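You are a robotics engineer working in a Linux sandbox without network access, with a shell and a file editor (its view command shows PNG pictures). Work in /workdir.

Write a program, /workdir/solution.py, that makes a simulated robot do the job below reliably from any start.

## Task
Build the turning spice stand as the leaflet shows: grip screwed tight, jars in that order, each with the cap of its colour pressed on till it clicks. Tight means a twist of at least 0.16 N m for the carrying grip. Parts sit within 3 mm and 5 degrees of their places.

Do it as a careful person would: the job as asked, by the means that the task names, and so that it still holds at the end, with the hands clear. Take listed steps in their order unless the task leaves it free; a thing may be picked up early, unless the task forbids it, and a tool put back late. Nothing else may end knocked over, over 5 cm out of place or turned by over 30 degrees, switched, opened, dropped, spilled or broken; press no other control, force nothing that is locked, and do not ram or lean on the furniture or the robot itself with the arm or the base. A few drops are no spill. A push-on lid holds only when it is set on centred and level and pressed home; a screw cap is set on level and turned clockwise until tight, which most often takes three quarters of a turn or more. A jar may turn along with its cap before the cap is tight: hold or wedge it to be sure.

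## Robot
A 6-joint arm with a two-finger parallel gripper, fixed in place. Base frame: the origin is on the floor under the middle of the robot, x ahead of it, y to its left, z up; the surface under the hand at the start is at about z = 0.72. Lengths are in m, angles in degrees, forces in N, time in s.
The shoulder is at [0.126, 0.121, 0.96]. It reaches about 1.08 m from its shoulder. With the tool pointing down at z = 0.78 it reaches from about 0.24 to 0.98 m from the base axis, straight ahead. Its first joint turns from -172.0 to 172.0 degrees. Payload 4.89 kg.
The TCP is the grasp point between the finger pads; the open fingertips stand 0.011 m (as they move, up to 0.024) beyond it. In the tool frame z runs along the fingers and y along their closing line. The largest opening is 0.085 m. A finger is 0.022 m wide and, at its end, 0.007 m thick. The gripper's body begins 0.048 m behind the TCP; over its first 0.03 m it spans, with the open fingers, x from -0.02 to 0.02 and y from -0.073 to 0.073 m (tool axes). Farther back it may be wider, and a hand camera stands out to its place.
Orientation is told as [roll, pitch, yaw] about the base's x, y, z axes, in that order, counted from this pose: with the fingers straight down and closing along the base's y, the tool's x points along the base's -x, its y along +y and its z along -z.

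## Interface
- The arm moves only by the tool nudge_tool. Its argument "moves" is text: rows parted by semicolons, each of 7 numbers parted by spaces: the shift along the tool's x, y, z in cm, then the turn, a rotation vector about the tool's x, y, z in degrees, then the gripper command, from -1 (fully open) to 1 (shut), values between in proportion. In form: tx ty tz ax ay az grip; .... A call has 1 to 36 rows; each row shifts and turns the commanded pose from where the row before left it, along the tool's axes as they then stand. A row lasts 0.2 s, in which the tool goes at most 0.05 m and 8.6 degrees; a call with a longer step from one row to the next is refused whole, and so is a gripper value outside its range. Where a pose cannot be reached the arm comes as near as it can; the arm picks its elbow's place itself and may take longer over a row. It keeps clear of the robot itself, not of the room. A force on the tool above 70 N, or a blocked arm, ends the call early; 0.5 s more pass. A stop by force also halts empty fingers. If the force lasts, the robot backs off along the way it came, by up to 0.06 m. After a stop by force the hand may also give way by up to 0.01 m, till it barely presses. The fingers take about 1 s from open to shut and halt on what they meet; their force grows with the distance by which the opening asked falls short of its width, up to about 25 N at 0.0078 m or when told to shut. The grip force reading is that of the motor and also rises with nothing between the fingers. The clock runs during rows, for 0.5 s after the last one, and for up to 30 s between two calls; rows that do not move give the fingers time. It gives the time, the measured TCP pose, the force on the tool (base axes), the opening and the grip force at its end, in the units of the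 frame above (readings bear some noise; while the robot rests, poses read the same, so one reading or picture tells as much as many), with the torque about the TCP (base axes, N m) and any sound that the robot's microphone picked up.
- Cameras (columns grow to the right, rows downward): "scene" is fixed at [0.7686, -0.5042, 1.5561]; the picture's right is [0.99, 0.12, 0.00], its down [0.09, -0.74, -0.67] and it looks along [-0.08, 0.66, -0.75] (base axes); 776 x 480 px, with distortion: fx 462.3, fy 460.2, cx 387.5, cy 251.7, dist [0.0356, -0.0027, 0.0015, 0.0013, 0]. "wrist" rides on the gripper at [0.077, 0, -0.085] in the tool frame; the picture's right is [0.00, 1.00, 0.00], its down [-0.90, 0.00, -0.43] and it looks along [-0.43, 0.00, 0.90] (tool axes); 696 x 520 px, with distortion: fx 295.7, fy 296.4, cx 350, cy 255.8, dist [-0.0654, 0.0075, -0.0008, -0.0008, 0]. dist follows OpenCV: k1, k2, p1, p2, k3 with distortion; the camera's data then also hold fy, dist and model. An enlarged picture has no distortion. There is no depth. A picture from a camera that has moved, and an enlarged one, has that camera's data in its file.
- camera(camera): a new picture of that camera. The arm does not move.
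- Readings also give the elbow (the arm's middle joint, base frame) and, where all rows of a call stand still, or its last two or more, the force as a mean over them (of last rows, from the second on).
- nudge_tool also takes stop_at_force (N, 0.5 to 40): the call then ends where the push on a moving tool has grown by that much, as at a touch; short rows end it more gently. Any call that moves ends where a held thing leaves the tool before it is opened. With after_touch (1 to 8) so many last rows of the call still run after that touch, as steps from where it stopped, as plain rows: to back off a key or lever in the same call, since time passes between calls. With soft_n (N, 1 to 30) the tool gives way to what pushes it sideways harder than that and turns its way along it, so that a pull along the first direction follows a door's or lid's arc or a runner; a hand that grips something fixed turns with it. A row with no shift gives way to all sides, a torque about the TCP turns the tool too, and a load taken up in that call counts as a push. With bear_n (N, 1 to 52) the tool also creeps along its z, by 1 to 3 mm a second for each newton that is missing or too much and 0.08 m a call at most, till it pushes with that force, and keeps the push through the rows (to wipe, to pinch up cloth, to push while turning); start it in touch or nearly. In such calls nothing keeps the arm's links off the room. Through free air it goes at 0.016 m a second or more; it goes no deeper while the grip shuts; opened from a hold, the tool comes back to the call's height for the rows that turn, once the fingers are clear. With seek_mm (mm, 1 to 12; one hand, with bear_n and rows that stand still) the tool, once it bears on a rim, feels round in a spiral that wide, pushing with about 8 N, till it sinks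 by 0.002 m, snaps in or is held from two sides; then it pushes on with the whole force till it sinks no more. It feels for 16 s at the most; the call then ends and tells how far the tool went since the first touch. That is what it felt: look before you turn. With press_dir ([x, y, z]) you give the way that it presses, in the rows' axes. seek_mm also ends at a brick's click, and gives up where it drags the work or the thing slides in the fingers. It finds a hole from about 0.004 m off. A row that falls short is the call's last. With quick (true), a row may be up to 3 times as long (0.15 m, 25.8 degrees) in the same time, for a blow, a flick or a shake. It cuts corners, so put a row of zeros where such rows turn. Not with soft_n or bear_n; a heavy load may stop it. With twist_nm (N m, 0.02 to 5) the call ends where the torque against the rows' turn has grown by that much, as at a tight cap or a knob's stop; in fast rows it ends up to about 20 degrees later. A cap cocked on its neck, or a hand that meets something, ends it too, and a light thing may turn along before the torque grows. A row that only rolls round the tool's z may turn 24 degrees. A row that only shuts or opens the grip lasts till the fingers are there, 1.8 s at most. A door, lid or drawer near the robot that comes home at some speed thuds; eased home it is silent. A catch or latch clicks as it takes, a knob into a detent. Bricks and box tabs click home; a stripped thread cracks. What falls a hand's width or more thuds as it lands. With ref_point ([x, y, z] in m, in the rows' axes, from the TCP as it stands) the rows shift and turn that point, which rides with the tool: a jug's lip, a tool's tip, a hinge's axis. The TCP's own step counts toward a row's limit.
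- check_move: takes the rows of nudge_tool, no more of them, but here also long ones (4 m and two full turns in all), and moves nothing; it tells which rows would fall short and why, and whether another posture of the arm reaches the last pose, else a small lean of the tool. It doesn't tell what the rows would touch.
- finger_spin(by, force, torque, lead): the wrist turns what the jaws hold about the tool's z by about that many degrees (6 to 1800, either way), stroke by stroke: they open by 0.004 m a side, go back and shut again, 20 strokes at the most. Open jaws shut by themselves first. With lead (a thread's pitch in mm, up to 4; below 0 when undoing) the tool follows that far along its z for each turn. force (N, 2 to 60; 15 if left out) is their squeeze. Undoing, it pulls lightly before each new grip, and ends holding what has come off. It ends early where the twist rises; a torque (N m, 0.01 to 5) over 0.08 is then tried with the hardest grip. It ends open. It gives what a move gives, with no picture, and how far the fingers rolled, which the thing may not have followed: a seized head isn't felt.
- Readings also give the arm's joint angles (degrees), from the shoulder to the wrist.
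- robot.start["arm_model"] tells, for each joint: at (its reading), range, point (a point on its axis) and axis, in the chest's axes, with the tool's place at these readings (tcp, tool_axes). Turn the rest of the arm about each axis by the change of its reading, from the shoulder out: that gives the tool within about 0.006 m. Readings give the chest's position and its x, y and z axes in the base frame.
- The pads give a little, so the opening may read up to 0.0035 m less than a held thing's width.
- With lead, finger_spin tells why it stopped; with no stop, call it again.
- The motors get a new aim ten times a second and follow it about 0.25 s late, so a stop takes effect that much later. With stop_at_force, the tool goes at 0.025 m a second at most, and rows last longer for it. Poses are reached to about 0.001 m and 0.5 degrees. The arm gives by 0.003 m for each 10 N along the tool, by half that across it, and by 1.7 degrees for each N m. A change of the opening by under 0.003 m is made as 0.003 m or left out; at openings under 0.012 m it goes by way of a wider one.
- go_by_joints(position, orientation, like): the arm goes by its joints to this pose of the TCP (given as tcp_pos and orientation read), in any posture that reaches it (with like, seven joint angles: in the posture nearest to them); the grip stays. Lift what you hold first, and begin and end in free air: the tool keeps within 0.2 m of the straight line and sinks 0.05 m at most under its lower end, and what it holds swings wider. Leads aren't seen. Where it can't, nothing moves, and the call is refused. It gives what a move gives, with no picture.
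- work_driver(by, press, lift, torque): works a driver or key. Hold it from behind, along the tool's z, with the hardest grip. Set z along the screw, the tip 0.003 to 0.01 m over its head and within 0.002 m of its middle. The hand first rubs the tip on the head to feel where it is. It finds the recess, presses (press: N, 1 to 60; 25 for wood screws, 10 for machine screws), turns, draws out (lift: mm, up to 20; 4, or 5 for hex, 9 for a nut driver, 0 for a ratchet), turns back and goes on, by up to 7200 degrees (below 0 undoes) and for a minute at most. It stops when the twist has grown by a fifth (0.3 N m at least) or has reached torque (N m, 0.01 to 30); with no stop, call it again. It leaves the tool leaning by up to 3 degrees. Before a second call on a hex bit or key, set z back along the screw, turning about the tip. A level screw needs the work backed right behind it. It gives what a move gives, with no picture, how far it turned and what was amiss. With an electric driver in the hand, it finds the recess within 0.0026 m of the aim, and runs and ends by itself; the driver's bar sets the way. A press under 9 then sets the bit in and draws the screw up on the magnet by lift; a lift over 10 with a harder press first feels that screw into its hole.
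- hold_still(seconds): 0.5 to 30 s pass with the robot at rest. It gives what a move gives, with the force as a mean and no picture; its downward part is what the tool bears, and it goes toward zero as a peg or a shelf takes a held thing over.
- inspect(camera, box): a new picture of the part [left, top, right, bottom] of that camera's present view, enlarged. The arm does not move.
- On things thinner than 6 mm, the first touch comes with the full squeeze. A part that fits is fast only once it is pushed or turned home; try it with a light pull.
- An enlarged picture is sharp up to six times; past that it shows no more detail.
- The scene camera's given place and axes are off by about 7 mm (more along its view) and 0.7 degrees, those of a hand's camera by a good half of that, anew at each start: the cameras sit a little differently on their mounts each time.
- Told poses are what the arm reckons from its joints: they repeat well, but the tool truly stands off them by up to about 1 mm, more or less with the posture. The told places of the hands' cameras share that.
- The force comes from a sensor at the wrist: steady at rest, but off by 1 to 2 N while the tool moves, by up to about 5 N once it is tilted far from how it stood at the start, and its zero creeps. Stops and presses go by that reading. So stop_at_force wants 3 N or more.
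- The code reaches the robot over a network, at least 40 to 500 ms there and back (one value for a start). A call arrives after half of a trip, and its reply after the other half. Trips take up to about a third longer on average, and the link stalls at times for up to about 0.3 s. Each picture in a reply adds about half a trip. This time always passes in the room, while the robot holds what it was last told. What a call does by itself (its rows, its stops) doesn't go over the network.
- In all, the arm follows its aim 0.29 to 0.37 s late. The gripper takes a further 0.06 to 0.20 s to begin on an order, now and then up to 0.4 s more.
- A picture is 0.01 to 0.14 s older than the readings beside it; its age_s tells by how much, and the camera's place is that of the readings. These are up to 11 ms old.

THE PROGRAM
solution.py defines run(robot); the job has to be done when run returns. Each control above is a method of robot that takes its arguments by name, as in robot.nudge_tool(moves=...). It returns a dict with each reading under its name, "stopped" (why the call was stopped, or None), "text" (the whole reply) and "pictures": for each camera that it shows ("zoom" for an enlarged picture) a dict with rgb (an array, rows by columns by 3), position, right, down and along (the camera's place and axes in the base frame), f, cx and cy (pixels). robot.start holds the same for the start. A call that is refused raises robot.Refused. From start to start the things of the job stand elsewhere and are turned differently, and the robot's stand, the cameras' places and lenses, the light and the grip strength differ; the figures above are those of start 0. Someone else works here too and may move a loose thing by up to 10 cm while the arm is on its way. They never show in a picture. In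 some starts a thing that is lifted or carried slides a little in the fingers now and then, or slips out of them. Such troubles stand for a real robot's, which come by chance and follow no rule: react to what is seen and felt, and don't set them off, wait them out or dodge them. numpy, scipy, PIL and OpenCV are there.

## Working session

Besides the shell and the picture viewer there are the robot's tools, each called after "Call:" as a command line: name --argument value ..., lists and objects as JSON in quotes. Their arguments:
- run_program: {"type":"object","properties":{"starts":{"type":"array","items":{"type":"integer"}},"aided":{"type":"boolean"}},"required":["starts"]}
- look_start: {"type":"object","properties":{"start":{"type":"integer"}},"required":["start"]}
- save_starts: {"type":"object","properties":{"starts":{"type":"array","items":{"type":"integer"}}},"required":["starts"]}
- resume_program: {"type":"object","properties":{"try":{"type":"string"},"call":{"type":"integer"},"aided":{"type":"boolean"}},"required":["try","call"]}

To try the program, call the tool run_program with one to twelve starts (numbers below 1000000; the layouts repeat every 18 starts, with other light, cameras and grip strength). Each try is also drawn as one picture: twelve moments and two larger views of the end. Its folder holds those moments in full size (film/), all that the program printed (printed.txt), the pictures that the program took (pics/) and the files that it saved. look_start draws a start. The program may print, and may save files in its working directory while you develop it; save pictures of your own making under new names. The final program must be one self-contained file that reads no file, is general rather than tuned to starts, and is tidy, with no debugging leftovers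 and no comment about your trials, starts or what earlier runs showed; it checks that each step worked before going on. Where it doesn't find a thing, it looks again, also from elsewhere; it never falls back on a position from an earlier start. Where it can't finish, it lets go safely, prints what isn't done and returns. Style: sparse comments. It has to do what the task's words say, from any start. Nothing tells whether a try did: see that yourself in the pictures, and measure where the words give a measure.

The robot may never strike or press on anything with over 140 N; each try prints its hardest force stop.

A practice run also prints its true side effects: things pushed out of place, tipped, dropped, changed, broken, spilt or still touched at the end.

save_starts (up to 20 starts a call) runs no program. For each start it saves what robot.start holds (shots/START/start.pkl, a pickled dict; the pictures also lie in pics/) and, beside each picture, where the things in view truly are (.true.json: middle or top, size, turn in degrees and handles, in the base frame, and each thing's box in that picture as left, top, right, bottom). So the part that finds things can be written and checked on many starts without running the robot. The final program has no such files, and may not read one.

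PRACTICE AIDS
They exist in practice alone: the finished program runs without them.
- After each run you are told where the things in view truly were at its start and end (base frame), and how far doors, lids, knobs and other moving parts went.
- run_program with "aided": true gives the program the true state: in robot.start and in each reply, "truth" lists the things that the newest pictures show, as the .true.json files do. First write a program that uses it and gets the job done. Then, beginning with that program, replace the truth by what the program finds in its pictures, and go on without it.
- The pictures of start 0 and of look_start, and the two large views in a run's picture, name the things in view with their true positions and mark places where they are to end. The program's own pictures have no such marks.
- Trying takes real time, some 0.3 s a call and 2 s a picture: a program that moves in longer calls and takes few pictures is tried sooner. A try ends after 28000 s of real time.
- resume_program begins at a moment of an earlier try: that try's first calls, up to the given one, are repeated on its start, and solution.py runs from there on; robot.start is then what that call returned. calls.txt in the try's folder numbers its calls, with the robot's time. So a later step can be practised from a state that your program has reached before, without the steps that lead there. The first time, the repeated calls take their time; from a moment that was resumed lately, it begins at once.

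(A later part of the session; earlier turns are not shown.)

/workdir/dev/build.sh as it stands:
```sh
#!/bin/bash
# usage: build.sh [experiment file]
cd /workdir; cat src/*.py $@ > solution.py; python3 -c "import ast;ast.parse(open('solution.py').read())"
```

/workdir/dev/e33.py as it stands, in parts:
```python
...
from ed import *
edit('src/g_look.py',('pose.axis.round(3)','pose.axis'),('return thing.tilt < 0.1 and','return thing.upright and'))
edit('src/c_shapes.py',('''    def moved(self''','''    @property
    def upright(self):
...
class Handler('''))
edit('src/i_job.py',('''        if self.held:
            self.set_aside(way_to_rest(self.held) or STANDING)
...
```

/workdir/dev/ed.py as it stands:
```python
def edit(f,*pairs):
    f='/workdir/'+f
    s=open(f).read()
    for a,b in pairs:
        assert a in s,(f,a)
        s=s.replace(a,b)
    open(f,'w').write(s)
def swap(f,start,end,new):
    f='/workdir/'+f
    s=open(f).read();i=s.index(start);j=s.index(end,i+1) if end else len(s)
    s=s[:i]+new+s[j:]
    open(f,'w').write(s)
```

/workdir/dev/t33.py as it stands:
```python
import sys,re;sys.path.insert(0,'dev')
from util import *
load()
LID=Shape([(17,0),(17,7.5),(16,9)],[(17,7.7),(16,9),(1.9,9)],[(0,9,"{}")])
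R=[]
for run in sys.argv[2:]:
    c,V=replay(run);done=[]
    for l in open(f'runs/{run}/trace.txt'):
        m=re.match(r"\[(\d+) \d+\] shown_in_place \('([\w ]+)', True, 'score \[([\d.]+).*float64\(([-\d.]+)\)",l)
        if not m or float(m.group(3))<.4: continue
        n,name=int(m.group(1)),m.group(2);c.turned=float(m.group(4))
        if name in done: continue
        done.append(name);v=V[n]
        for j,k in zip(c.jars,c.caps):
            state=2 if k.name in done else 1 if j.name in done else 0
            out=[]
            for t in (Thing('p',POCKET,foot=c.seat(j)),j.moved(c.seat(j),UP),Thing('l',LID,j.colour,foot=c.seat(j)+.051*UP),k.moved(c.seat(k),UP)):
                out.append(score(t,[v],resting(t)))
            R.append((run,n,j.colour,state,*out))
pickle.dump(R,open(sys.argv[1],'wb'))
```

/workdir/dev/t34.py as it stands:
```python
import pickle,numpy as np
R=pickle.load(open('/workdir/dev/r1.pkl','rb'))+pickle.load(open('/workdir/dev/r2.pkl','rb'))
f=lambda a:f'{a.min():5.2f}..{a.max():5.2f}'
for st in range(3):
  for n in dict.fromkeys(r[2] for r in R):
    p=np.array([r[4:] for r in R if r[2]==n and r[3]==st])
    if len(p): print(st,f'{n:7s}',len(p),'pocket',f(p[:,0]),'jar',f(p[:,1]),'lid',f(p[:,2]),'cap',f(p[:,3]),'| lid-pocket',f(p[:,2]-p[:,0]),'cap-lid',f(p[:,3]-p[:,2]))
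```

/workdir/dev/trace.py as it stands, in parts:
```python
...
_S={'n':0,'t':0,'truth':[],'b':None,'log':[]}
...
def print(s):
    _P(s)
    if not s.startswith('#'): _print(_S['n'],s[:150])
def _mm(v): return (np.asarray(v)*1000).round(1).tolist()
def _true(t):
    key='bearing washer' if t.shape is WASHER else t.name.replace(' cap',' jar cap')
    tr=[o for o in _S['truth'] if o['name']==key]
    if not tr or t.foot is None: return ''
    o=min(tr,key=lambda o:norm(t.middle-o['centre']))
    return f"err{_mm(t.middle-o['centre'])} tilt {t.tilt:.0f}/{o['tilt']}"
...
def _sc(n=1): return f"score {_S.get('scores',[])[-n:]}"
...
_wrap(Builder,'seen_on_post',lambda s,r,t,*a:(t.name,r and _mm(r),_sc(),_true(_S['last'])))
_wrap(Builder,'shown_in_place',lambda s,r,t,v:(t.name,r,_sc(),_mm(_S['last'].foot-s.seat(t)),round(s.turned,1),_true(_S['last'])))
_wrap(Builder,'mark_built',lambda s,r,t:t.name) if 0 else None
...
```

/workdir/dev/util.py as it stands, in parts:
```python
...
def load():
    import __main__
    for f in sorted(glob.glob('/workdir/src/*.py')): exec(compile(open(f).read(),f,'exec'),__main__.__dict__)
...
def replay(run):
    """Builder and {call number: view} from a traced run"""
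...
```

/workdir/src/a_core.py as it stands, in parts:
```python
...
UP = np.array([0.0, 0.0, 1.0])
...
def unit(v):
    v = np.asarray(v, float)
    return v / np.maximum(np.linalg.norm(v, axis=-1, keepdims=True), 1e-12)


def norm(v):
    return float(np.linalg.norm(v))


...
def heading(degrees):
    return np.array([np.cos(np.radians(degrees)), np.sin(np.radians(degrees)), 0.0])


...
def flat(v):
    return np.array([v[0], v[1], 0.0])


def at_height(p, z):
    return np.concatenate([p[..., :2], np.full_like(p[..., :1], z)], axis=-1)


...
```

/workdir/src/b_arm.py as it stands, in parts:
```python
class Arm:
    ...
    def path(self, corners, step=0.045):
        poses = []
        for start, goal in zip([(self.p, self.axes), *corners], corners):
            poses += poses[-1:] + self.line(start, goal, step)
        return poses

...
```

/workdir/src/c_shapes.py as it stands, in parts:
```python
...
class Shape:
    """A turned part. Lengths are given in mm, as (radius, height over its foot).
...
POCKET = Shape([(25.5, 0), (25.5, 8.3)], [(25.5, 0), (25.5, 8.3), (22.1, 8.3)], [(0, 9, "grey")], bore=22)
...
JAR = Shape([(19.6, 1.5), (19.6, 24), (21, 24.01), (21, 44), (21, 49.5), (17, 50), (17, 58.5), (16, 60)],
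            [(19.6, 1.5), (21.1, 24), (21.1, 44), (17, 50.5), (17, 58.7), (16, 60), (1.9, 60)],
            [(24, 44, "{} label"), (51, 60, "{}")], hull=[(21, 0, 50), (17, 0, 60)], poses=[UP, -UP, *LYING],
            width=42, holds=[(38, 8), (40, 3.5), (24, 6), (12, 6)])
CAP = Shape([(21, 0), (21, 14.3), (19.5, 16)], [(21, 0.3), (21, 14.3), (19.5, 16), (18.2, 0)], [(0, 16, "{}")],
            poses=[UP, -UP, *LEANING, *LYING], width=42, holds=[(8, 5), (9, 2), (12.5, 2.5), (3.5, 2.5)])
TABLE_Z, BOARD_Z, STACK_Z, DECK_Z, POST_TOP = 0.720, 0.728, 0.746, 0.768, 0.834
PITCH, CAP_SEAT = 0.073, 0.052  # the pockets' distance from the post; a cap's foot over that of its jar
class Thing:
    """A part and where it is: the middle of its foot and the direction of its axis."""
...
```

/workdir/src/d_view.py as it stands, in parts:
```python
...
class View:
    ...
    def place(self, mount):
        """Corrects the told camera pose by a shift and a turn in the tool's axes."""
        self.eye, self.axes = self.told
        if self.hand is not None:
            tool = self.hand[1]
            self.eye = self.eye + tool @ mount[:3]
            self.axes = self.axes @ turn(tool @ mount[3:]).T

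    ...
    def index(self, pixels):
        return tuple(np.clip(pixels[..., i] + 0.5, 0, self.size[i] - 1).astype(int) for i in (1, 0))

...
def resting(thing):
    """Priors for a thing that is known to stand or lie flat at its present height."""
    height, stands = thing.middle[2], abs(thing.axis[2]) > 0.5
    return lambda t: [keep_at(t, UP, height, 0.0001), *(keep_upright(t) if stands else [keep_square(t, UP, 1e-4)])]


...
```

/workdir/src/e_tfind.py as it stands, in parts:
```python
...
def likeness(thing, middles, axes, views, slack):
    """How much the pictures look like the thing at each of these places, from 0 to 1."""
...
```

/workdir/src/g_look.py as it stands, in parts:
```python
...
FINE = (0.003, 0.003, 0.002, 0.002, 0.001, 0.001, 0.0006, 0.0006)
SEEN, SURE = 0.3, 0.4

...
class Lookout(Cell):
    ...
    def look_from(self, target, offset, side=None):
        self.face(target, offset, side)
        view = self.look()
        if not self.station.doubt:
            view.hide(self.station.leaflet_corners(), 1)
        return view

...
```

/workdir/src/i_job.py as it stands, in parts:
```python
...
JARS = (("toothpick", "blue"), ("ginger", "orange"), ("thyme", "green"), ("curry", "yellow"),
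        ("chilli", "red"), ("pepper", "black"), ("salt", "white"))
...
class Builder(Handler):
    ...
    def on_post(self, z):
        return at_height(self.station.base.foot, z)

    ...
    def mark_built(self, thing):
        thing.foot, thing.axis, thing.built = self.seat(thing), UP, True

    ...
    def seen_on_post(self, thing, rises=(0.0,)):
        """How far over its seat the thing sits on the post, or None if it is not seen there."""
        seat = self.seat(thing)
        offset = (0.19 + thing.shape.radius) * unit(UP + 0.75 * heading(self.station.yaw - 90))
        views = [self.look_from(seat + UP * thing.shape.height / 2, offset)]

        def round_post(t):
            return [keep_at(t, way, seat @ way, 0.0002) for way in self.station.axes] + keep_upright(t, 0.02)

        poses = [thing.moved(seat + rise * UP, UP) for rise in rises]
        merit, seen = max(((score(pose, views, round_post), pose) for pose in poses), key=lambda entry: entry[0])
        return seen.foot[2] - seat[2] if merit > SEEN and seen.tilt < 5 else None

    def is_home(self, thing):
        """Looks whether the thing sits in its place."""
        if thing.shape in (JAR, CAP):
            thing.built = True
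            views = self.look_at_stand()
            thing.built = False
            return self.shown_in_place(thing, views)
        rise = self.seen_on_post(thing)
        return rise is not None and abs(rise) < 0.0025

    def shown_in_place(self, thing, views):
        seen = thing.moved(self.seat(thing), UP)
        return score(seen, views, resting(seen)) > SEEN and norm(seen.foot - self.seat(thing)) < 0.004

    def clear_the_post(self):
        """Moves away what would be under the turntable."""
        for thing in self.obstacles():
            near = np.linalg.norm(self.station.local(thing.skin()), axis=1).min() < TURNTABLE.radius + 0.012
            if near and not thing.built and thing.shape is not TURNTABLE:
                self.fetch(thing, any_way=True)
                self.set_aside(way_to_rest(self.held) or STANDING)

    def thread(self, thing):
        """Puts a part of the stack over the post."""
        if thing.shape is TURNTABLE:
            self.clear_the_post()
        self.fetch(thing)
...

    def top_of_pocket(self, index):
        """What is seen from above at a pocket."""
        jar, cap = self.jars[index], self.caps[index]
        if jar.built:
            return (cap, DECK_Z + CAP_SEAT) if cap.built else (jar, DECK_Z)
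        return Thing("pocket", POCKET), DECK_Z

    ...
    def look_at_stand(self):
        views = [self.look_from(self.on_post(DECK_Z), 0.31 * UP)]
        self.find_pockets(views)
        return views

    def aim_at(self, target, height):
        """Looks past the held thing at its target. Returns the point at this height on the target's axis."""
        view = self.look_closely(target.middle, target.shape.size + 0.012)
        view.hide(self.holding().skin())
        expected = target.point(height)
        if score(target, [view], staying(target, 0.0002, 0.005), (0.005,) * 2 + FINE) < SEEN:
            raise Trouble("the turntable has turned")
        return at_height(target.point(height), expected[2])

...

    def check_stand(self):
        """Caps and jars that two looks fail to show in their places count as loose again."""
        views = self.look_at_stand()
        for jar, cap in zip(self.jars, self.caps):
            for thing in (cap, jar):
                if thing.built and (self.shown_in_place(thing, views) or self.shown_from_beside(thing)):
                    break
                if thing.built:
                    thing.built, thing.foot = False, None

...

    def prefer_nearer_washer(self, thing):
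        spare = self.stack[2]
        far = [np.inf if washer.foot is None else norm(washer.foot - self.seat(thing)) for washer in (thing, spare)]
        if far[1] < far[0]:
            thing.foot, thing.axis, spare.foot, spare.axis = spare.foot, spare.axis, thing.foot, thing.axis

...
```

```bash
cd /workdir && sed -i 's/\[(17,7.7),(16,9),(1.9,9)\]/[(17,0),(17,7.7),(16,9),(1.9,9)]/' dev/t33.py; export OMP_NUM_THREADS=1; python3 dev/t33.py dev/r1.pkl 014_start{18,19,20,21,22} & python3 dev/t33.py dev/r2.pkl 014_start23 015_start{24,25,27,28}; wait; python3 dev/t34.py
```

```text
0 orange  12 pocket  0.43.. 0.74 jar  0.00.. 0.52 lid  0.00.. 0.71 cap  0.00.. 0.32 | lid-pocket -0.74.. 0.28 cap-lid -0.39.. 0.00
0 green   19 pocket  0.54.. 0.75 jar  0.00.. 0.00 lid  0.00.. 0.00 cap  0.00.. 0.00 | lid-pocket -0.75..-0.54 cap-lid  0.00.. 0.00
0 yellow  29 pocket  0.53.. 0.78 jar  0.00.. 0.00 lid  0.00.. 0.00 cap  0.00.. 0.00 | lid-pocket -0.78..-0.53 cap-lid  0.00.. 0.00
0 red     40 pocket  0.52.. 0.76 jar  0.00.. 0.00 lid  0.00.. 0.00 cap  0.00.. 0.00 | lid-pocket -0.76..-0.52 cap-lid  0.00.. 0.00
0 black   56 pocket  0.50.. 0.75 jar  0.08.. 0.37 lid  0.00.. 0.29 cap  0.00.. 0.29 | lid-pocket -0.68..-0.37 cap-lid -0.08.. 0.07
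0 white   77 pocket  0.26.. 0.77 jar  0.00.. 0.47 lid  0.00.. 0.68 cap  0.00.. 0.38 | lid-pocket -0.75.. 0.32 cap-lid -0.39.. 0.05
1 blue    66 pocket  0.20.. 0.56 jar  0.40.. 0.64 lid  0.60.. 0.79 cap  0.25.. 0.35 | lid-pocket  0.14.. 0.55 cap-lid -0.51..-0.32
1 orange  64 pocket  0.00.. 0.56 jar  0.36.. 0.60 lid  0.50.. 0.76 cap  0.25.. 0.39 | lid-pocket  0.01.. 0.68 cap-lid -0.45..-0.20
1 green   67 pocket  0.22.. 0.55 jar  0.41.. 0.62 lid  0.58.. 0.80 cap  0.25.. 0.38 | lid-pocket  0.03.. 0.52 cap-lid -0.49..-0.27
1 yellow  67 pocket  0.19.. 0.55 jar  0.34.. 0.64 lid  0.43.. 0.74 cap  0.16.. 0.39 | lid-pocket -0.06.. 0.45 cap-lid -0.45..-0.20
1 red     66 pocket  0.16.. 0.55 jar  0.37.. 0.66 lid  0.54.. 0.81 cap  0.21.. 0.42 | lid-pocket  0.01.. 0.57 cap-lid -0.50..-0.25
1 black   61 pocket  0.11.. 0.59 jar  0.43.. 0.70 lid  0.56.. 0.81 cap  0.28.. 0.47 | lid-pocket  0.00.. 0.61 cap-lid -0.47..-0.23
1 white   50 pocket  0.26.. 0.59 jar  0.37.. 0.57 lid  0.51.. 0.72 cap  0.24.. 0.37 | lid-pocket -0.01.. 0.39 cap-lid -0.40..-0.25
2 blue    71 pocket  0.12.. 0.52 jar  0.28.. 0.44 lid  0.18.. 0.35 cap  0.47.. 0.81 | lid-pocket -0.20.. 0.16 cap-lid  0.19.. 0.50
2 orange  61 pocket  0.08.. 0.49 jar  0.17.. 0.44 lid  0.17.. 0.35 cap  0.52.. 0.79 | lid-pocket -0.27.. 0.19 cap-lid  0.24.. 0.49
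2 green   51 pocket  0.13.. 0.47 jar  0.24.. 0.39 lid  0.19.. 0.35 cap  0.51.. 0.77 | lid-pocket -0.21.. 0.18 cap-lid  0.17.. 0.55
2 yellow  41 pocket  0.13.. 0.47 jar  0.25.. 0.41 lid  0.18.. 0.36 cap  0.54.. 0.73 | lid-pocket -0.26.. 0.13 cap-lid  0.18.. 0.52
2 red     31 pocket  0.11.. 0.50 jar  0.29.. 0.37 lid  0.22.. 0.32 cap  0.55.. 0.80 | lid-pocket -0.18.. 0.17 cap-lid  0.32.. 0.47
2 black   20 pocket  0.20.. 0.55 jar  0.27.. 0.45 lid  0.16.. 0.34 cap  0.59.. 0.78 | lid-pocket -0.29..-0.02 cap-lid  0.33.. 0.51
2 white   10 pocket  0.21.. 0.46 jar  0.24.. 0.38 lid  0.11.. 0.27 cap  0.59.. 0.70 | lid-pocket -0.29.. 0.05 cap-lid  0.32.. 0.58
```

```bash
cd /workdir && sed -i "s/if not m or float(m.group(3))<.4: continue/if not m or float(m.group(3))<.33: continue/" dev/t33.py; export OMP_NUM_THREADS=1; python3 dev/t33.py dev/r1.pkl 014_start{18,19,20,21,22} & python3 dev/t33.py dev/r2.pkl 014_start23 015_start{24,25,27,28}; wait; python3 dev/t34.py | head -7; python3 - <<'EOF'
import pickle,numpy as np
R=pickle.load(open('/workdir/dev/r1.pkl','rb'))+pickle.load(open('/workdir/dev/r2.pkl','rb'))
for r in R:
    s=np.array([.38,r[6],r[7]]);m=s[r[3]]-np.delete(s,r[3]).max()
    if m<.12: print(r[:4],np.round(r[4:],2))
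EOF
```

```text
0 orange  10 pocket  0.54.. 0.74 jar  0.00.. 0.00 lid  0.00.. 0.00 cap  0.00.. 0.00 | lid-pocket -0.74..-0.54 cap-lid  0.00.. 0.00
0 green   20 pocket  0.54.. 0.75 jar  0.00.. 0.00 lid  0.00.. 0.00 cap  0.00.. 0.00 | lid-pocket -0.75..-0.54 cap-lid  0.00.. 0.00
0 yellow  30 pocket  0.53.. 0.78 jar  0.00.. 0.00 lid  0.00.. 0.00 cap  0.00.. 0.00 | lid-pocket -0.78..-0.53 cap-lid  0.00.. 0.00
0 red     40 pocket  0.52.. 0.76 jar  0.00.. 0.00 lid  0.00.. 0.00 cap  0.00.. 0.00 | lid-pocket -0.76..-0.52 cap-lid  0.00.. 0.00
0 black   56 pocket  0.50.. 0.80 jar  0.08.. 0.38 lid  0.00.. 0.29 cap  0.00.. 0.29 | lid-pocket -0.68..-0.37 cap-lid -0.08.. 0.07
0 white   59 pocket  0.52.. 0.77 jar  0.00.. 0.26 lid  0.00.. 0.10 cap  0.00.. 0.11 | lid-pocket -0.75..-0.45 cap-lid -0.08.. 0.05
1 blue    69 pocket  0.08.. 0.56 jar  0.40.. 0.64 lid  0.60.. 0.79 cap  0.25.. 0.35 | lid-pocket  0.14.. 0.61 cap-lid -0.51..-0.32
('014_start20', 666, 'white', 1) [0.28 0.39 0.41 0.3 ]
('014_start21', 568, 'orange', 1) [0.31 0.39 0.5  0.3 ]
('015_start25', 584, 'blue', 2) [0.23 0.3  0.29 0.47]
('015_start27', 466, 'white', 1) [0.47 0.38 0.46 0.28]
('015_start27', 514, 'yellow', 1) [0.49 0.34 0.43 0.16]
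('015_start27', 574, 'white', 1) [0.29 0.34 0.45 0.28]
('015_start28', 316, 'orange', 1) [0.5  0.38 0.47 0.22]
('015_start28', 316, 'black', 0) [0.8  0.38 0.27 0.25]
('015_start28', 555, 'black', 0) [0.66 0.37 0.29 0.29]
('015_start28', 593, 'blue', 2) [0.22 0.34 0.27 0.49]
```

```bash
cd /workdir && cat > dev/e.py <<'EOF'
import sys;sys.path.insert(0,'/workdir/dev')
from ed import *
edit('src/c_shapes.py',('''CAP = Shape(''','''JAR_TOP = Shape([(17, 0), (17, 7.5), (16, 9)], [(17, 0), (17, 7.7), (16, 9), (1.9, 9)], [(0, 9, "{}")])
CAP = Shape('''))
swap('src/i_job.py','    def is_home(self, thing):','    def clear_the_post','''    def is_home(self, thing):
        """Looks whether the thing sits in its place."""
        if thing.shape in (JAR, CAP):
            thing.built = True
            try:
                return self.is_on_stand(thing, self.look_at_stand())
            finally:
                thing.built = False
        rise = self.seen_on_post(thing)
        return rise is not None and abs(rise) < 0.0025

    def is_on_stand(self, thing, views):
        """Whether these pictures, or else a closer one, show the jar or cap in its place."""
        seat = self.seat(thing)
        offset = 0.22 * unit(UP + 0.3 * unit(flat(seat - self.station.base.foot)))
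        return self.shown_in_place(thing, views) or self.shown_in_place(thing, [self.look_from(seat, offset)])

    def shown_in_place(self, thing, views):
        """Weighs the bare jar's top against the cap; a jar also counts where it is under its cap."""
        merits, foot = [], at_height(self.seat(thing), DECK_Z)
        for shape, height in ((JAR_TOP, JAR.height - JAR_TOP.height), (CAP, CAP_SEAT)):
            top = Thing("top", shape, thing.colour, foot + height * UP)
            merits.append(score(top, views, resting(top)) * (norm(flat(top.foot - foot)) < 0.004))
        return max(merits) > IN_PLACE and (thing.shape is JAR or merits[1] > merits[0])

''')
swap('src/i_job.py','    def check_stand(self):','    def prefer_nearer_washer','''    def check_stand(self):
        """Caps and jars that two looks fail to show in their places count as loose again."""
        views = self.look_at_stand()
        for thing in self.jars + self.caps:
            if thing.built and not self.is_on_stand(thing, views):
                thing.built, thing.foot = False, None

''')
edit('src/g_look.py',('SEEN, SURE = 0.3, 0.4','SEEN, IN_PLACE, SURE = 0.3, 0.37, 0.4'))
edit('dev/trace.py',("_sc(),_mm(_S['last'].foot-s.seat(t)),round(s.turned,1),_true(_S['last'])))","_sc(2),_mm(_S['last'].foot-s.seat(t)),round(s.turned,1)))"))
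EOF
python3 dev/e.py; cat > dev/t35.py <<'EOF'
import sys,re;sys.path.insert(0,'dev')
from util import *
load()
for run in sys.argv[1:]:
    c,V=replay(run);out=[]
    for l in open(f'runs/{run}/trace.txt'):
        m=re.match(r"\[(\d+) \d+\] seen_on_post \('([\w ]+)', (?!None)",l)
        if not m: continue
        n,name=int(m.group(1)),m.group(2);i=[t.name for t in c.things].index(name)
        if i>4: continue
        c.look_from=lambda *a:V[n]
        S=[];_s=score
        def score(*a): S.append(_s(*a));return S[-1]
        r=c.seen_on_post(c.things[i+1]);score=_s
        out.append(f'{c.things[i+1].name[:9]} {S[-1]:.2f} {r and round(r*1000,1)}')
    print(run,out)
EOF
python3 dev/t35.py 014_start{18,19,20,21,22,23} 015_start{24,25,27,28}
```

```text
014_start18 ['ball ring 0.00 None', 'upper was 0.00 None', 'turntable 0.00 None', 'brass col 0.00 None', 'carrying  0.14 None']
014_start19 ['ball ring 0.00 None', 'upper was 0.23 None', 'turntable 0.04 None', 'brass col 0.00 None', 'carrying  0.15 None']
014_start20 ['ball ring 0.00 None', 'upper was 0.14 None', 'turntable 0.00 None', 'brass col 0.00 None', 'carrying  0.17 None']
014_start21 ['ball ring 0.00 None', 'upper was 0.24 None', 'turntable 0.03 None', 'brass col 0.00 None', 'carrying  0.11 None']
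014_start22 ['ball ring 0.00 None', 'upper was 0.13 None', 'turntable 0.05 None', 'brass col 0.00 None', 'carrying  0.16 None']
014_start23 ['ball ring 0.00 None', 'upper was 0.22 None', 'turntable 0.02 None', 'brass col 0.00 None', 'carrying  0.14 None']
015_start24 ['ball ring 0.00 None', 'upper was 0.22 None', 'turntable 0.06 None', 'brass col 0.00 None', 'carrying  0.15 None']
015_start25 ['ball ring 0.00 None', 'upper was 0.23 None', 'turntable 0.07 None', 'brass col 0.00 None', 'carrying  0.14 None']
015_start27 ['ball ring 0.00 None', 'upper was 0.00 None', 'turntable 0.01 None', 'brass col 0.00 None', 'carrying  0.13 None']
015_start28 ['ball ring 0.00 None', 'upper was 0.17 None', 'turntable 0.03 None', 'brass col 0.00 None', 'carrying  0.19 None']
```

```bash
cd /workdir && cat > dev/e.py <<'EOF'
import sys;sys.path.insert(0,'/workdir/dev')
from ed import *
edit('src/i_job.py',
('''            thing.built = True
            try:
                return self.is_on_stand(thing, self.look_at_stand())
            finally:
                thing.built = False
''','''            return self.is_on_stand(thing, self.look_at_stand(thing))
'''),
('if merit > SEEN and seen.tilt < 5 else None','if merit > IN_PLACE and seen.tilt < 5 else None'))
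swap('src/i_job.py','    def top_of_pocket(','    def aim_at(','''    def top_of_pocket(self, index, new):
        """What is seen from above at a pocket, and the height of its foot."""
        for thing, z in ((self.caps[index], DECK_Z + CAP_SEAT), (self.jars[index], DECK_Z)):
            if thing.built or thing is new:
                return thing, z
        return Thing("pocket", POCKET), DECK_Z

    def look_at_stand(self, new=None):
        """Sees how the turntable is turned; `new` is a jar or cap that may just have come on to it."""
        views = [self.look_from(self.on_post(DECK_Z), 0.31 * UP)]
        for spread, step, slack in ((180, 1.0, 0.002), (1.5, 0.1, 0.0008)):
            turns, merit = self.turned + np.arange(-spread, spread, step), 0.0
            for index in range(len(JARS)):
                thing, z = self.top_of_pocket(index, new)
                middles = [self.on_post(z + thing.shape.height / 2) + PITCH * heading(side)
                           for side in turns - index * 360 / len(JARS)]
                merit = merit + likeness(thing, np.array(middles), np.tile(UP, (len(turns), 1)), views, slack)
            self.turned = turns[merit.argmax()]
        for thing in self.jars + self.caps:
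            if thing.built:
                self.mark_built(thing)
        return views

''')
EOF
python3 dev/e.py; grep -n "find_pockets\|shown_from_beside" src/*.py dev/trace.py; bash dev/build.sh dev/trace.py
```

```text
(no output)
```

Call:
run_program --starts '[44,47,48,49,50,51,52,53]'

```text
start 44: the program ran to its end; ended at 1024 s after 584 calls; force stops 0; side effects: none; picture: runs/016_start44/film.png
truly, at the start (base frame, m): bearing washer middle [0.694, 0.482, 0.742], turned -45.0 degrees; ball ring middle [0.754, 0.422, 0.743], turned -45.0 degrees; bearing washer middle [0.55, 0.642, 0.742], turned -45.0 degrees; turntable middle [0.358, 0.498, 0.748], turned -26.0 degrees; brass collar middle [0.344, 0.733, 0.736], turned 145.0 degrees; salt jar middle [0.875, 0.194, 0.758], turned -45.0 degrees; pepper jar middle [0.967, 0.256, 0.758], turned -65.0 degrees; chilli jar middle [0.826, 0.258, 0.758], turned -101.0 degrees; curry jar middle [0.821, 0.388, 0.758], turned 33.0 degrees; thyme jar middle [0.754, 0.289, 0.758], turned -48.0 degrees; ginger jar middle [0.974, 0.065, 0.754], turned 14.0 degrees; toothpick jar middle [1.015, 0.147, 0.758], turned 41.0 degrees; carrying grip middle [0.557, 0.827, 0.735], turned -3.0 degrees; white jar cap middle [0.791, 0.163, 0.736], turned -45.0 degrees; black jar cap middle [0.678, 0.188, 0.736], turned 130.0 degrees; red jar cap middle [0.858, -0.045, 0.732], turned -78.0 degrees
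truly, at the end (base frame, m): turntable middle [0.608, 0.34, 0.78], turned -58.0 degrees; brass collar middle [0.609, 0.341, 0.808], turned -157.0 degrees; salt jar middle [0.661, 0.288, 0.798], turned -85.0 degrees; pepper jar middle [0.682, 0.349, 0.798], turned -159.0 degrees; chilli jar middle [0.648, 0.403, 0.798], turned -56.0 degrees; curry jar middle [0.585, 0.41, 0.798], turned 26.0 degrees; thyme jar middle [0.54, 0.365, 0.798], turned -101.0 degrees; ginger jar middle [0.547, 0.302, 0.798], turned -151.0 degrees; toothpick jar middle [0.6, 0.267, 0.798], turned -28.0 degrees; carrying grip middle [0.609, 0.34, 0.856], turned 133.0 degrees; white jar cap middle [0.661, 0.288, 0.828], turned -69.0 degrees; black jar cap middle [0.682, 0.349, 0.828], turned 70.0 degrees; red jar cap middle [0.648, 0.403, 0.828], turned 36.0 degrees; yellow jar cap middle [0.585, 0.41, 0.828], turned 108.0 degrees; green jar cap middle [0.54, 0.365, 0.828], turned 122.0 degrees; orange jar cap middle [0.547, 0.302, 0.828], turned 98.0 degrees
584 The spice stand is built.

start 47: the program ran to its end; ended at 869 s after 514 calls; force stops 0; side effects: none; picture: runs/016_start47/film.png
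truly, at the start (base frame, m): bearing washer middle [0.729, 0.305, 0.742], turned -45.0 degrees; ball ring middle [0.789, 0.245, 0.743], turned -45.0 degrees; bearing washer middle [0.585, 0.465, 0.742], turned -45.0 degrees; turntable middle [0.391, 0.322, 0.748], turned 132.0 degrees; brass collar middle [0.431, 0.521, 0.736], turned 61.0 degrees; salt jar middle [0.95, -0.02, 0.758], turned -62.0 degrees; pepper jar middle [1.057, 0.011, 0.758], turned -68.0 degrees; chilli jar middle [0.835, 0.002, 0.758], turned 137.0 degrees; curry jar middle [0.871, 0.184, 0.758], turned -174.0 degrees; thyme jar middle [0.648, 0.349, 0.758], turned 113.0 degrees; ginger jar middle [0.993, -0.092, 0.758], turned 62.0 degrees; toothpick jar middle [0.924, 0.107, 0.758], turned -84.0 degrees; carrying grip middle [0.411, 0.579, 0.743], turned 154.0 degrees; white jar cap middle [0.756, -0.037, 0.736], turned -145.0 degrees; black jar cap middle [0.533, 0.249, 0.736], turned -11.0 degrees; red jar cap middle [0.68, -0.113, 0.728], turned 135.0 degrees
truly, at the end (base frame, m): turntable middle [0.644, 0.163, 0.78], turned -173.0 degrees; brass collar middle [0.644, 0.163, 0.808], turned 7.0 degrees; salt jar middle [0.695, 0.215, 0.798], turned -15.0 degrees; pepper jar middle [0.635, 0.236, 0.798], turned 156.0 degrees; chilli jar middle [0.581, 0.202, 0.798], turned 95.0 degrees; curry jar middle [0.574, 0.139, 0.798], turned 133.0 degrees; thyme jar middle [0.619, 0.094, 0.798], turned 52.0 degrees; ginger jar middle [0.683, 0.1, 0.798], turned -81.0 degrees; toothpick jar middle [0.717, 0.155, 0.798], turned -168.0 degrees; carrying grip middle [0.644, 0.163, 0.856], turned -154.0 degrees; white jar cap middle [0.695, 0.215, 0.828], turned 156.0 degrees; black jar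 cap middle [0.635, 0.236, 0.828], turned 86.0 degrees; red jar cap middle [0.581, 0.202, 0.828], turned 112.0 degrees; yellow jar cap middle [0.574, 0.139, 0.828], turned 173.0 degrees; green jar cap middle [0.619, 0.094, 0.828], turned -174.0 degrees; orange jar cap middle [0.683, 0.1, 0.828], turned 159.0 degrees
514 The spice stand is built.

start 48: the program ran to its end; ended at 1756 s after 818 calls; force stops 0; side effects: none; picture: runs/016_start48/film.png
truly, at the start (base frame, m): bearing washer middle [0.552, 0.411, 0.742], turned -45.0 degrees; ball ring middle [0.612, 0.351, 0.743], turned -45.0 degrees; bearing washer middle [0.409, 0.571, 0.742], turned -45.0 degrees; turntable middle [0.215, 0.485, 0.748], turned 151.0 degrees; brass collar middle [0.271, 0.642, 0.736], turned -118.0 degrees; salt jar middle [0.755, 0.102, 0.758], turned -75.0 degrees; pepper jar middle [0.906, 0.13, 0.758], turned 31.0 degrees; chilli jar middle [0.683, 0.129, 0.758], turned -108.0 degrees; curry jar middle [0.71, 0.29, 0.758], turned -20.0 degrees; thyme jar middle [0.626, 0.231, 0.758], turned -45.0 degrees; ginger jar middle [0.77, 0.2, 0.758], turned -135.0 degrees; toothpick jar middle [0.848, -0.016, 0.741], turned -130.0 degrees; carrying grip middle [0.309, 0.863, 0.735], turned 93.0 degrees; white jar cap middle [0.554, -0.054, 0.728], turned -73.0 degrees; black jar cap middle [0.381, 0.097, 0.728], turned 82.0 degrees; red jar cap middle [0.628, 0.017, 0.736], turned -45.0 degrees
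truly, at the end (base frame, m): turntable middle [0.467, 0.27, 0.78], turned 112.0 degrees; brass collar middle [0.467, 0.269, 0.808], turned -157.0 degrees; salt jar middle [0.755, 0.102, 0.758], turned -75.0 degrees; pepper jar middle [0.906, 0.13, 0.758], turned 31.0 degrees; chilli jar middle [0.732, 0.142, 0.749], turned -75.0 degrees; curry jar middle [0.53, 0.233, 0.798], turned -68.0 degrees; thyme jar middle [0.535, 0.297, 0.798], turned 152.0 degrees; ginger jar middle [0.489, 0.339, 0.798], turned 160.0 degrees; toothpick jar middle [0.425, 0.331, 0.798], turned 152.0 degrees; carrying grip middle [0.467, 0.269, 0.856], turned 40.0 degrees; white jar cap middle [0.554, -0.054, 0.728], turned -73.0 degrees; black jar cap middle [0.381, 0.097, 0.728], turned 82.0 degrees; red jar cap middle [0.628, 0.017, 0.736], turned -45.0 degrees; yellow jar cap middle [0.334, 0.364, 0.736], turned -31.0 degrees; green jar cap middle [0.703, 0.038, 0.736], turned -45.0 degrees; orange jar cap middle [0.574, 0.071, 0.736], turned -45.0 degrees
178 Trying again: the arm did not get through (stopped in row 8: the held thing left the tool; the commanded pose is now the measured one).
274 Trying again: the arm did not get through (stopped in row 7: the held thing left the tool; the commanded pose is now the measured one).
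367 Trying again: the arm did not get through (stopped in row 5: the held thing left the tool; the commanded pose is now the measured one).
489 Trying again: the arm did not get through (stopped in row 5: the held thing left the tool; the commanded pose is now the measured one).
515 Trying again: there is no free way.
540 Trying again: there is no free way.
565 Trying again: there is no free way.
590 Trying again: there is no free way.
615 Trying again: there is no free way.
640 Trying again: there is no free way.
665 Trying again: there is no free way.
690 Trying again: there is no free way.
715 Trying again: there is no free way.
740 Trying again: there is no free way.
765 Trying again: there is no free way.
790 Trying again: there is no free way.
815 Trying again: there is no free way.
815 Stopped: the chilli jar could not be fitted.
818 Not done: chilli jar, pepper jar, salt jar, blue cap, orange cap, green cap, yellow cap, red cap, black cap, white cap.

start 49: the program ran to its end; ended at 1459 s after 752 calls; force stops 0; side effects: none; picture: runs/016_start49/film.png
truly, at the start (base frame, m): bearing washer middle [0.729, 0.446, 0.742], turned -45.0 degrees; ball ring middle [0.789, 0.386, 0.743], turned -45.0 degrees; bearing washer middle [0.585, 0.607, 0.742], turned -45.0 degrees; turntable middle [0.321, 0.553, 0.748], turned 139.0 degrees; brass collar middle [0.568, 0.709, 0.733], turned 165.0 degrees; salt jar middle [1.087, 0.245, 0.747], turned 141.0 degrees; pepper jar middle [0.942, 0.296, 0.758], turned 47.0 degrees; chilli jar middle [0.879, 0.146, 0.758], turned -154.0 degrees; curry jar middle [0.631, 0.511, 0.758], turned -127.0 degrees; thyme jar middle [0.799, 0.239, 0.758], turned 40.0 degrees; ginger jar middle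 [0.959, 0.209, 0.758], turned -167.0 degrees; toothpick jar middle [1.047, 0.115, 0.758], turned 42.0 degrees; carrying grip middle [0.386, 0.714, 0.743], turned -8.0 degrees; white jar cap middle [0.811, -0.076, 0.728], turned -87.0 degrees; black jar cap middle [0.581, 0.12, 0.728], turned -131.0 degrees; red jar cap middle [0.933, 0.024, 0.736], turned -53.0 degrees
truly, at the end (base frame, m): turntable middle [0.644, 0.305, 0.78], turned 120.0 degrees; brass collar middle [0.644, 0.305, 0.808], turned -23.0 degrees; salt jar middle [0.666, 0.235, 0.798], turned -169.0 degrees; pepper jar middle [0.711, 0.279, 0.798], turned -5.0 degrees; chilli jar middle [0.707, 0.342, 0.798], turned 88.0 degrees; curry jar middle [0.656, 0.378, 0.798], turned 155.0 degrees; thyme jar middle [0.593, 0.357, 0.798], turned -9.0 degrees; ginger jar middle [0.572, 0.3, 0.798], turned 65.0 degrees; toothpick jar middle [0.602, 0.245, 0.798], turned -70.0 degrees; carrying grip middle [0.644, 0.305, 0.856], turned 22.0 degrees; white jar cap middle [0.666, 0.235, 0.828], turned -100.0 degrees; black jar cap middle [0.711, 0.279, 0.828], turned -167.0 degrees; red jar cap middle [0.707, 0.342, 0.828], turned -81.0 degrees; yellow jar cap middle [0.656, 0.378, 0.828], turned -62.0 degrees; green jar cap middle [0.593, 0.357, 0.828], turned -45.0 degrees; orange jar cap middle [0.572, 0.3, 0.828], turned 9.0 degrees
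118 Trying again: the arm did not get through (stopped in row 5: the held thing left the tool; the commanded pose is now the measured one).
371 Trying again: the arm did not get through (stopped in row 6: the held thing left the tool; the commanded pose is now the measured one).
533 Trying again: the arm did not get through (stopped in row 5: the held thing left the tool; the commanded pose is now the measured one).
752 The spice stand is built.

start 50: the program ran to its end; ended at 934 s after 545 calls; force stops 0; side effects: none; picture: runs/016_start50/film.png
truly, at the start (base frame, m): bearing washer middle [0.658, 0.376, 0.742], turned -45.0 degrees; ball ring middle [0.718, 0.316, 0.743], turned -45.0 degrees; bearing washer middle [0.515, 0.536, 0.742], turned -45.0 degrees; turntable middle [0.336, 0.446, 0.748], turned -68.0 degrees; brass collar middle [0.373, 0.711, 0.736], turned -2.0 degrees; salt jar middle [0.875, 0.193, 0.758], turned -30.0 degrees; pepper jar middle [0.6, -0.005, 0.75], turned -148.0 degrees; chilli jar middle [0.796, 0.171, 0.758], turned 164.0 degrees; curry jar middle [0.81, 0.271, 0.758], turned 42.0 degrees; thyme jar middle [0.699, 0.15, 0.758], turned -122.0 degrees; ginger jar middle [0.973, 0.057, 0.758], turned 155.0 degrees; toothpick jar middle [0.91, 0.014, 0.758], turned -141.0 degrees; carrying grip middle [0.445, 0.578, 0.743], turned 46.0 degrees; white jar cap middle [0.755, 0.057, 0.736], turned -45.0 degrees; black jar cap middle [0.449, 0.068, 0.728], turned -60.0 degrees; red jar cap middle [0.746, -0.074, 0.736], turned -180.0 degrees
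truly, at the end (base frame, m): turntable middle [0.574, 0.234, 0.78], turned -130.0 degrees; brass collar middle [0.574, 0.234, 0.808], turned -127.0 degrees; salt jar middle [0.575, 0.307, 0.798], turned 53.0 degrees; pepper jar middle [0.518, 0.281, 0.798], turned 178.0 degrees; chilli jar middle [0.503, 0.218, 0.798], turned 119.0 degrees; curry jar middle [0.54, 0.168, 0.798], turned 175.0 degrees; thyme jar middle [0.604, 0.166, 0.798], turned -155.0 degrees; ginger jar middle [0.645, 0.215, 0.798], turned 67.0 degrees; toothpick jar middle [0.632, 0.277, 0.798], turned -40.0 degrees; carrying grip middle [0.574, 0.234, 0.856], turned 47.0 degrees; white jar cap middle [0.575, 0.307, 0.828], turned -91.0 degrees; black jar cap middle [0.518, 0.281, 0.828], turned -92.0 degrees; red jar cap middle [0.503, 0.218, 0.828], turned -48.0 degrees; yellow jar cap middle [0.54, 0.168, 0.828], turned 87.0 degrees; green jar cap middle [0.604, 0.166, 0.828], turned 99.0 degrees; orange jar cap middle [0.645, 0.215, 0.828], turned -158.0 degrees
545 The spice stand is built.

start 51: the program ran to its end; ended at 1349 s after 677 calls; force stops 0; side effects: none; picture: runs/016_start51/film.png
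truly, at the start (base frame, m): bearing washer middle [0.658, 0.375, 0.742], turned -45.0 degrees; ball ring middle [0.718, 0.315, 0.743], turned -45.0 degrees; bearing washer middle [0.515, 0.536, 0.742], turned -45.0 degrees; turntable middle [0.315, 0.428, 0.748], turned -79.0 degrees; brass collar middle [0.449, 0.701, 0.728], turned -35.0 degrees; salt jar middle [0.81, 0.117, 0.758], turned 144.0 degrees; pepper jar middle [0.899, 0.174, 0.758], turned 45.0 degrees; chilli jar middle [0.997, 0.075, 0.758], turned 9.0 degrees; curry jar middle [0.536, 0.368, 0.758], turned -108.0 degrees; thyme jar middle [0.598, 0.474, 0.758], turned -60.0 degrees; ginger jar middle [0.915, 0.052, 0.758], turned -70.0 degrees; toothpick jar middle [0.969, -0.043, 0.741], turned -130.0 degrees; carrying grip middle [0.486, 0.61, 0.743], turned -83.0 degrees; white jar cap middle [0.755, 0.057, 0.736], turned -45.0 degrees; black jar cap middle [0.486, 0.315, 0.736], turned 152.0 degrees; red jar cap middle [0.803, -0.121, 0.736], turned -133.0 degrees
truly, at the end (base frame, m): turntable middle [0.574, 0.234, 0.78], turned -83.0 degrees; brass collar middle [0.574, 0.234, 0.808], turned -171.0 degrees; salt jar middle [0.537, 0.171, 0.798], turned -156.0 degrees; pepper jar middle [0.599, 0.165, 0.798], turned 38.0 degrees; chilli jar middle [0.643, 0.21, 0.798], turned -75.0 degrees; curry jar middle [0.636, 0.273, 0.798], turned 153.0 degrees; thyme jar middle [0.581, 0.308, 0.798], turned -130.0 degrees; ginger jar middle [0.522, 0.286, 0.798], turned 175.0 degrees; toothpick jar middle [0.501, 0.226, 0.798], turned 131.0 degrees; carrying grip middle [0.574, 0.234, 0.856], turned 52.0 degrees; white jar cap middle [0.537, 0.171, 0.828], turned -60.0 degrees; black jar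 cap middle [0.599, 0.165, 0.828], turned 91.0 degrees; red jar cap middle [0.644, 0.21, 0.828], turned 178.0 degrees; yellow jar cap middle [0.636, 0.273, 0.828], turned -39.0 degrees; green jar cap middle [0.581, 0.308, 0.828], turned 149.0 degrees; orange jar cap middle [0.522, 0.286, 0.828], turned -14.0 degrees
110 Trying again: the arm did not get through (stopped in row 7: the held thing left the tool; the commanded pose is now the measured one).
432 Trying again: the arm did not get through (stopped in row 8: the held thing left the tool; the commanded pose is now the measured one).
677 The spice stand is built.

start 52: the program ran to its end; ended at 1235 s after 630 calls; force stops 0; side effects: none; picture: runs/016_start52/film.png
truly, at the start (base frame, m): bearing washer middle [0.729, 0.376, 0.742], turned -45.0 degrees; ball ring middle [0.789, 0.316, 0.743], turned -45.0 degrees; bearing washer middle [0.585, 0.536, 0.742], turned -45.0 degrees; turntable middle [0.33, 0.46, 0.748], turned 144.0 degrees; brass collar middle [0.452, 0.676, 0.736], turned -37.0 degrees; salt jar middle [0.931, 0.089, 0.758], turned 46.0 degrees; pepper jar middle [0.98, 0.281, 0.741], turned 143.0 degrees; chilli jar middle [0.884, 0.132, 0.758], turned -20.0 degrees; curry jar middle [0.85, 0.27, 0.758], turned -103.0 degrees; thyme jar middle [0.643, 0.473, 0.758], turned -37.0 degrees; ginger jar middle [1.075, -0.025, 0.741], turned 49.0 degrees; toothpick jar middle [1.027, 0.113, 0.758], turned -157.0 degrees; carrying grip middle [0.605, 0.605, 0.738], turned 42.0 degrees; white jar cap middle [0.814, -0.009, 0.736], turned -134.0 degrees; black jar cap middle [0.677, 0.064, 0.736], turned -91.0 degrees; red jar cap middle [0.696, -0.026, 0.728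], turned -4.0 degrees
truly, at the end (base frame, m): turntable middle [0.645, 0.234, 0.78], turned 105.0 degrees; brass collar middle [0.645, 0.234, 0.808], turned -89.0 degrees; salt jar middle [0.572, 0.247, 0.798], turned 99.0 degrees; pepper jar middle [0.59, 0.187, 0.798], turned 148.0 degrees; chilli jar middle [0.648, 0.16, 0.798], turned -83.0 degrees; curry jar middle [0.704, 0.19, 0.798], turned -156.0 degrees; thyme jar middle [0.716, 0.253, 0.798], turned 147.0 degrees; ginger jar middle [0.674, 0.301, 0.798], turned 45.0 degrees; toothpick jar middle [0.61, 0.299, 0.798], turned 39.0 degrees; carrying grip middle [0.644, 0.234, 0.856], turned -101.0 degrees; white jar cap middle [0.572, 0.247, 0.828], turned -159.0 degrees; black jar cap middle [0.59, 0.187, 0.828], turned 76.0 degrees; red jar cap middle [0.648, 0.16, 0.828], turned 75.0 degrees; yellow jar cap middle [0.704, 0.19, 0.828], turned 50.0 degrees; green jar cap middle [0.716, 0.253, 0.828], turned 59.0 degrees; orange jar cap middle [0.674, 0.301, 0.828], turned -86.0 degrees
630 The spice stand is built.

start 53: the program ran to its end; ended at 1109 s after 551 calls; force stops 0; side effects: none; picture: runs/016_start53/film.png
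truly, at the start (base frame, m): bearing washer middle [0.623, 0.411, 0.742], turned -45.0 degrees; ball ring middle [0.683, 0.351, 0.743], turned -45.0 degrees; bearing washer middle [0.479, 0.571, 0.742], turned -45.0 degrees; turntable middle [0.24, 0.535, 0.748], turned 48.0 degrees; brass collar middle [0.534, 0.692, 0.728], turned -162.0 degrees; salt jar middle [0.679, 0.14, 0.758], turned 170.0 degrees; pepper jar middle [0.875, 0.166, 0.758], turned 8.0 degrees; chilli jar middle [0.916, 0.106, 0.758], turned -117.0 degrees; curry jar middle [0.721, 0.294, 0.758], turned 156.0 degrees; thyme jar middle [0.697, 0.231, 0.758], turned -45.0 degrees; ginger jar middle [0.81, 0.021, 0.758], turned -150.0 degrees; toothpick jar middle [0.896, -0.049, 0.741], turned -135.0 degrees; carrying grip middle [0.324, 0.7, 0.743], turned -116.0 degrees; white jar cap middle [0.72, 0.092, 0.736], turned -45.0 degrees; black jar cap middle [0.331, 0.316, 0.734], turned -156.0 degrees; red jar cap middle [0.734, 0.002, 0.736], turned 35.0 degrees
truly, at the end (base frame, m): turntable middle [0.539, 0.27, 0.78], turned 21.0 degrees; salt jar middle [0.466, 0.258, 0.798], turned -129.0 degrees; pepper jar middle [0.502, 0.206, 0.798], turned -28.0 degrees; chilli jar middle [0.565, 0.201, 0.798], turned -145.0 degrees; curry jar middle [0.608, 0.247, 0.798], turned 105.0 degrees; thyme jar middle [0.6, 0.31, 0.798], turned -98.0 degrees; ginger jar middle [0.545, 0.343, 0.798], turned 98.0 degrees; toothpick jar middle [0.484, 0.319, 0.798], turned 64.0 degrees; carrying grip middle [0.538, 0.269, 0.856], turned -127.0 degrees; white jar cap middle [0.466, 0.258, 0.828], turned -66.0 degrees; black jar cap middle [0.502, 0.206, 0.828], turned -139.0 degrees; red jar cap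 middle [0.565, 0.201, 0.828], turned 18.0 degrees; yellow jar cap middle [0.608, 0.247, 0.828], turned 102.0 degrees; green jar cap middle [0.6, 0.31, 0.828], turned -64.0 degrees; orange jar cap middle [0.545, 0.343, 0.828], turned -87.0 degrees; blue jar cap middle [0.484, 0.319, 0.828], turned -74.0 degrees
109 Trying again: the fingers missed the turntable.
551 The spice stand is built.
```

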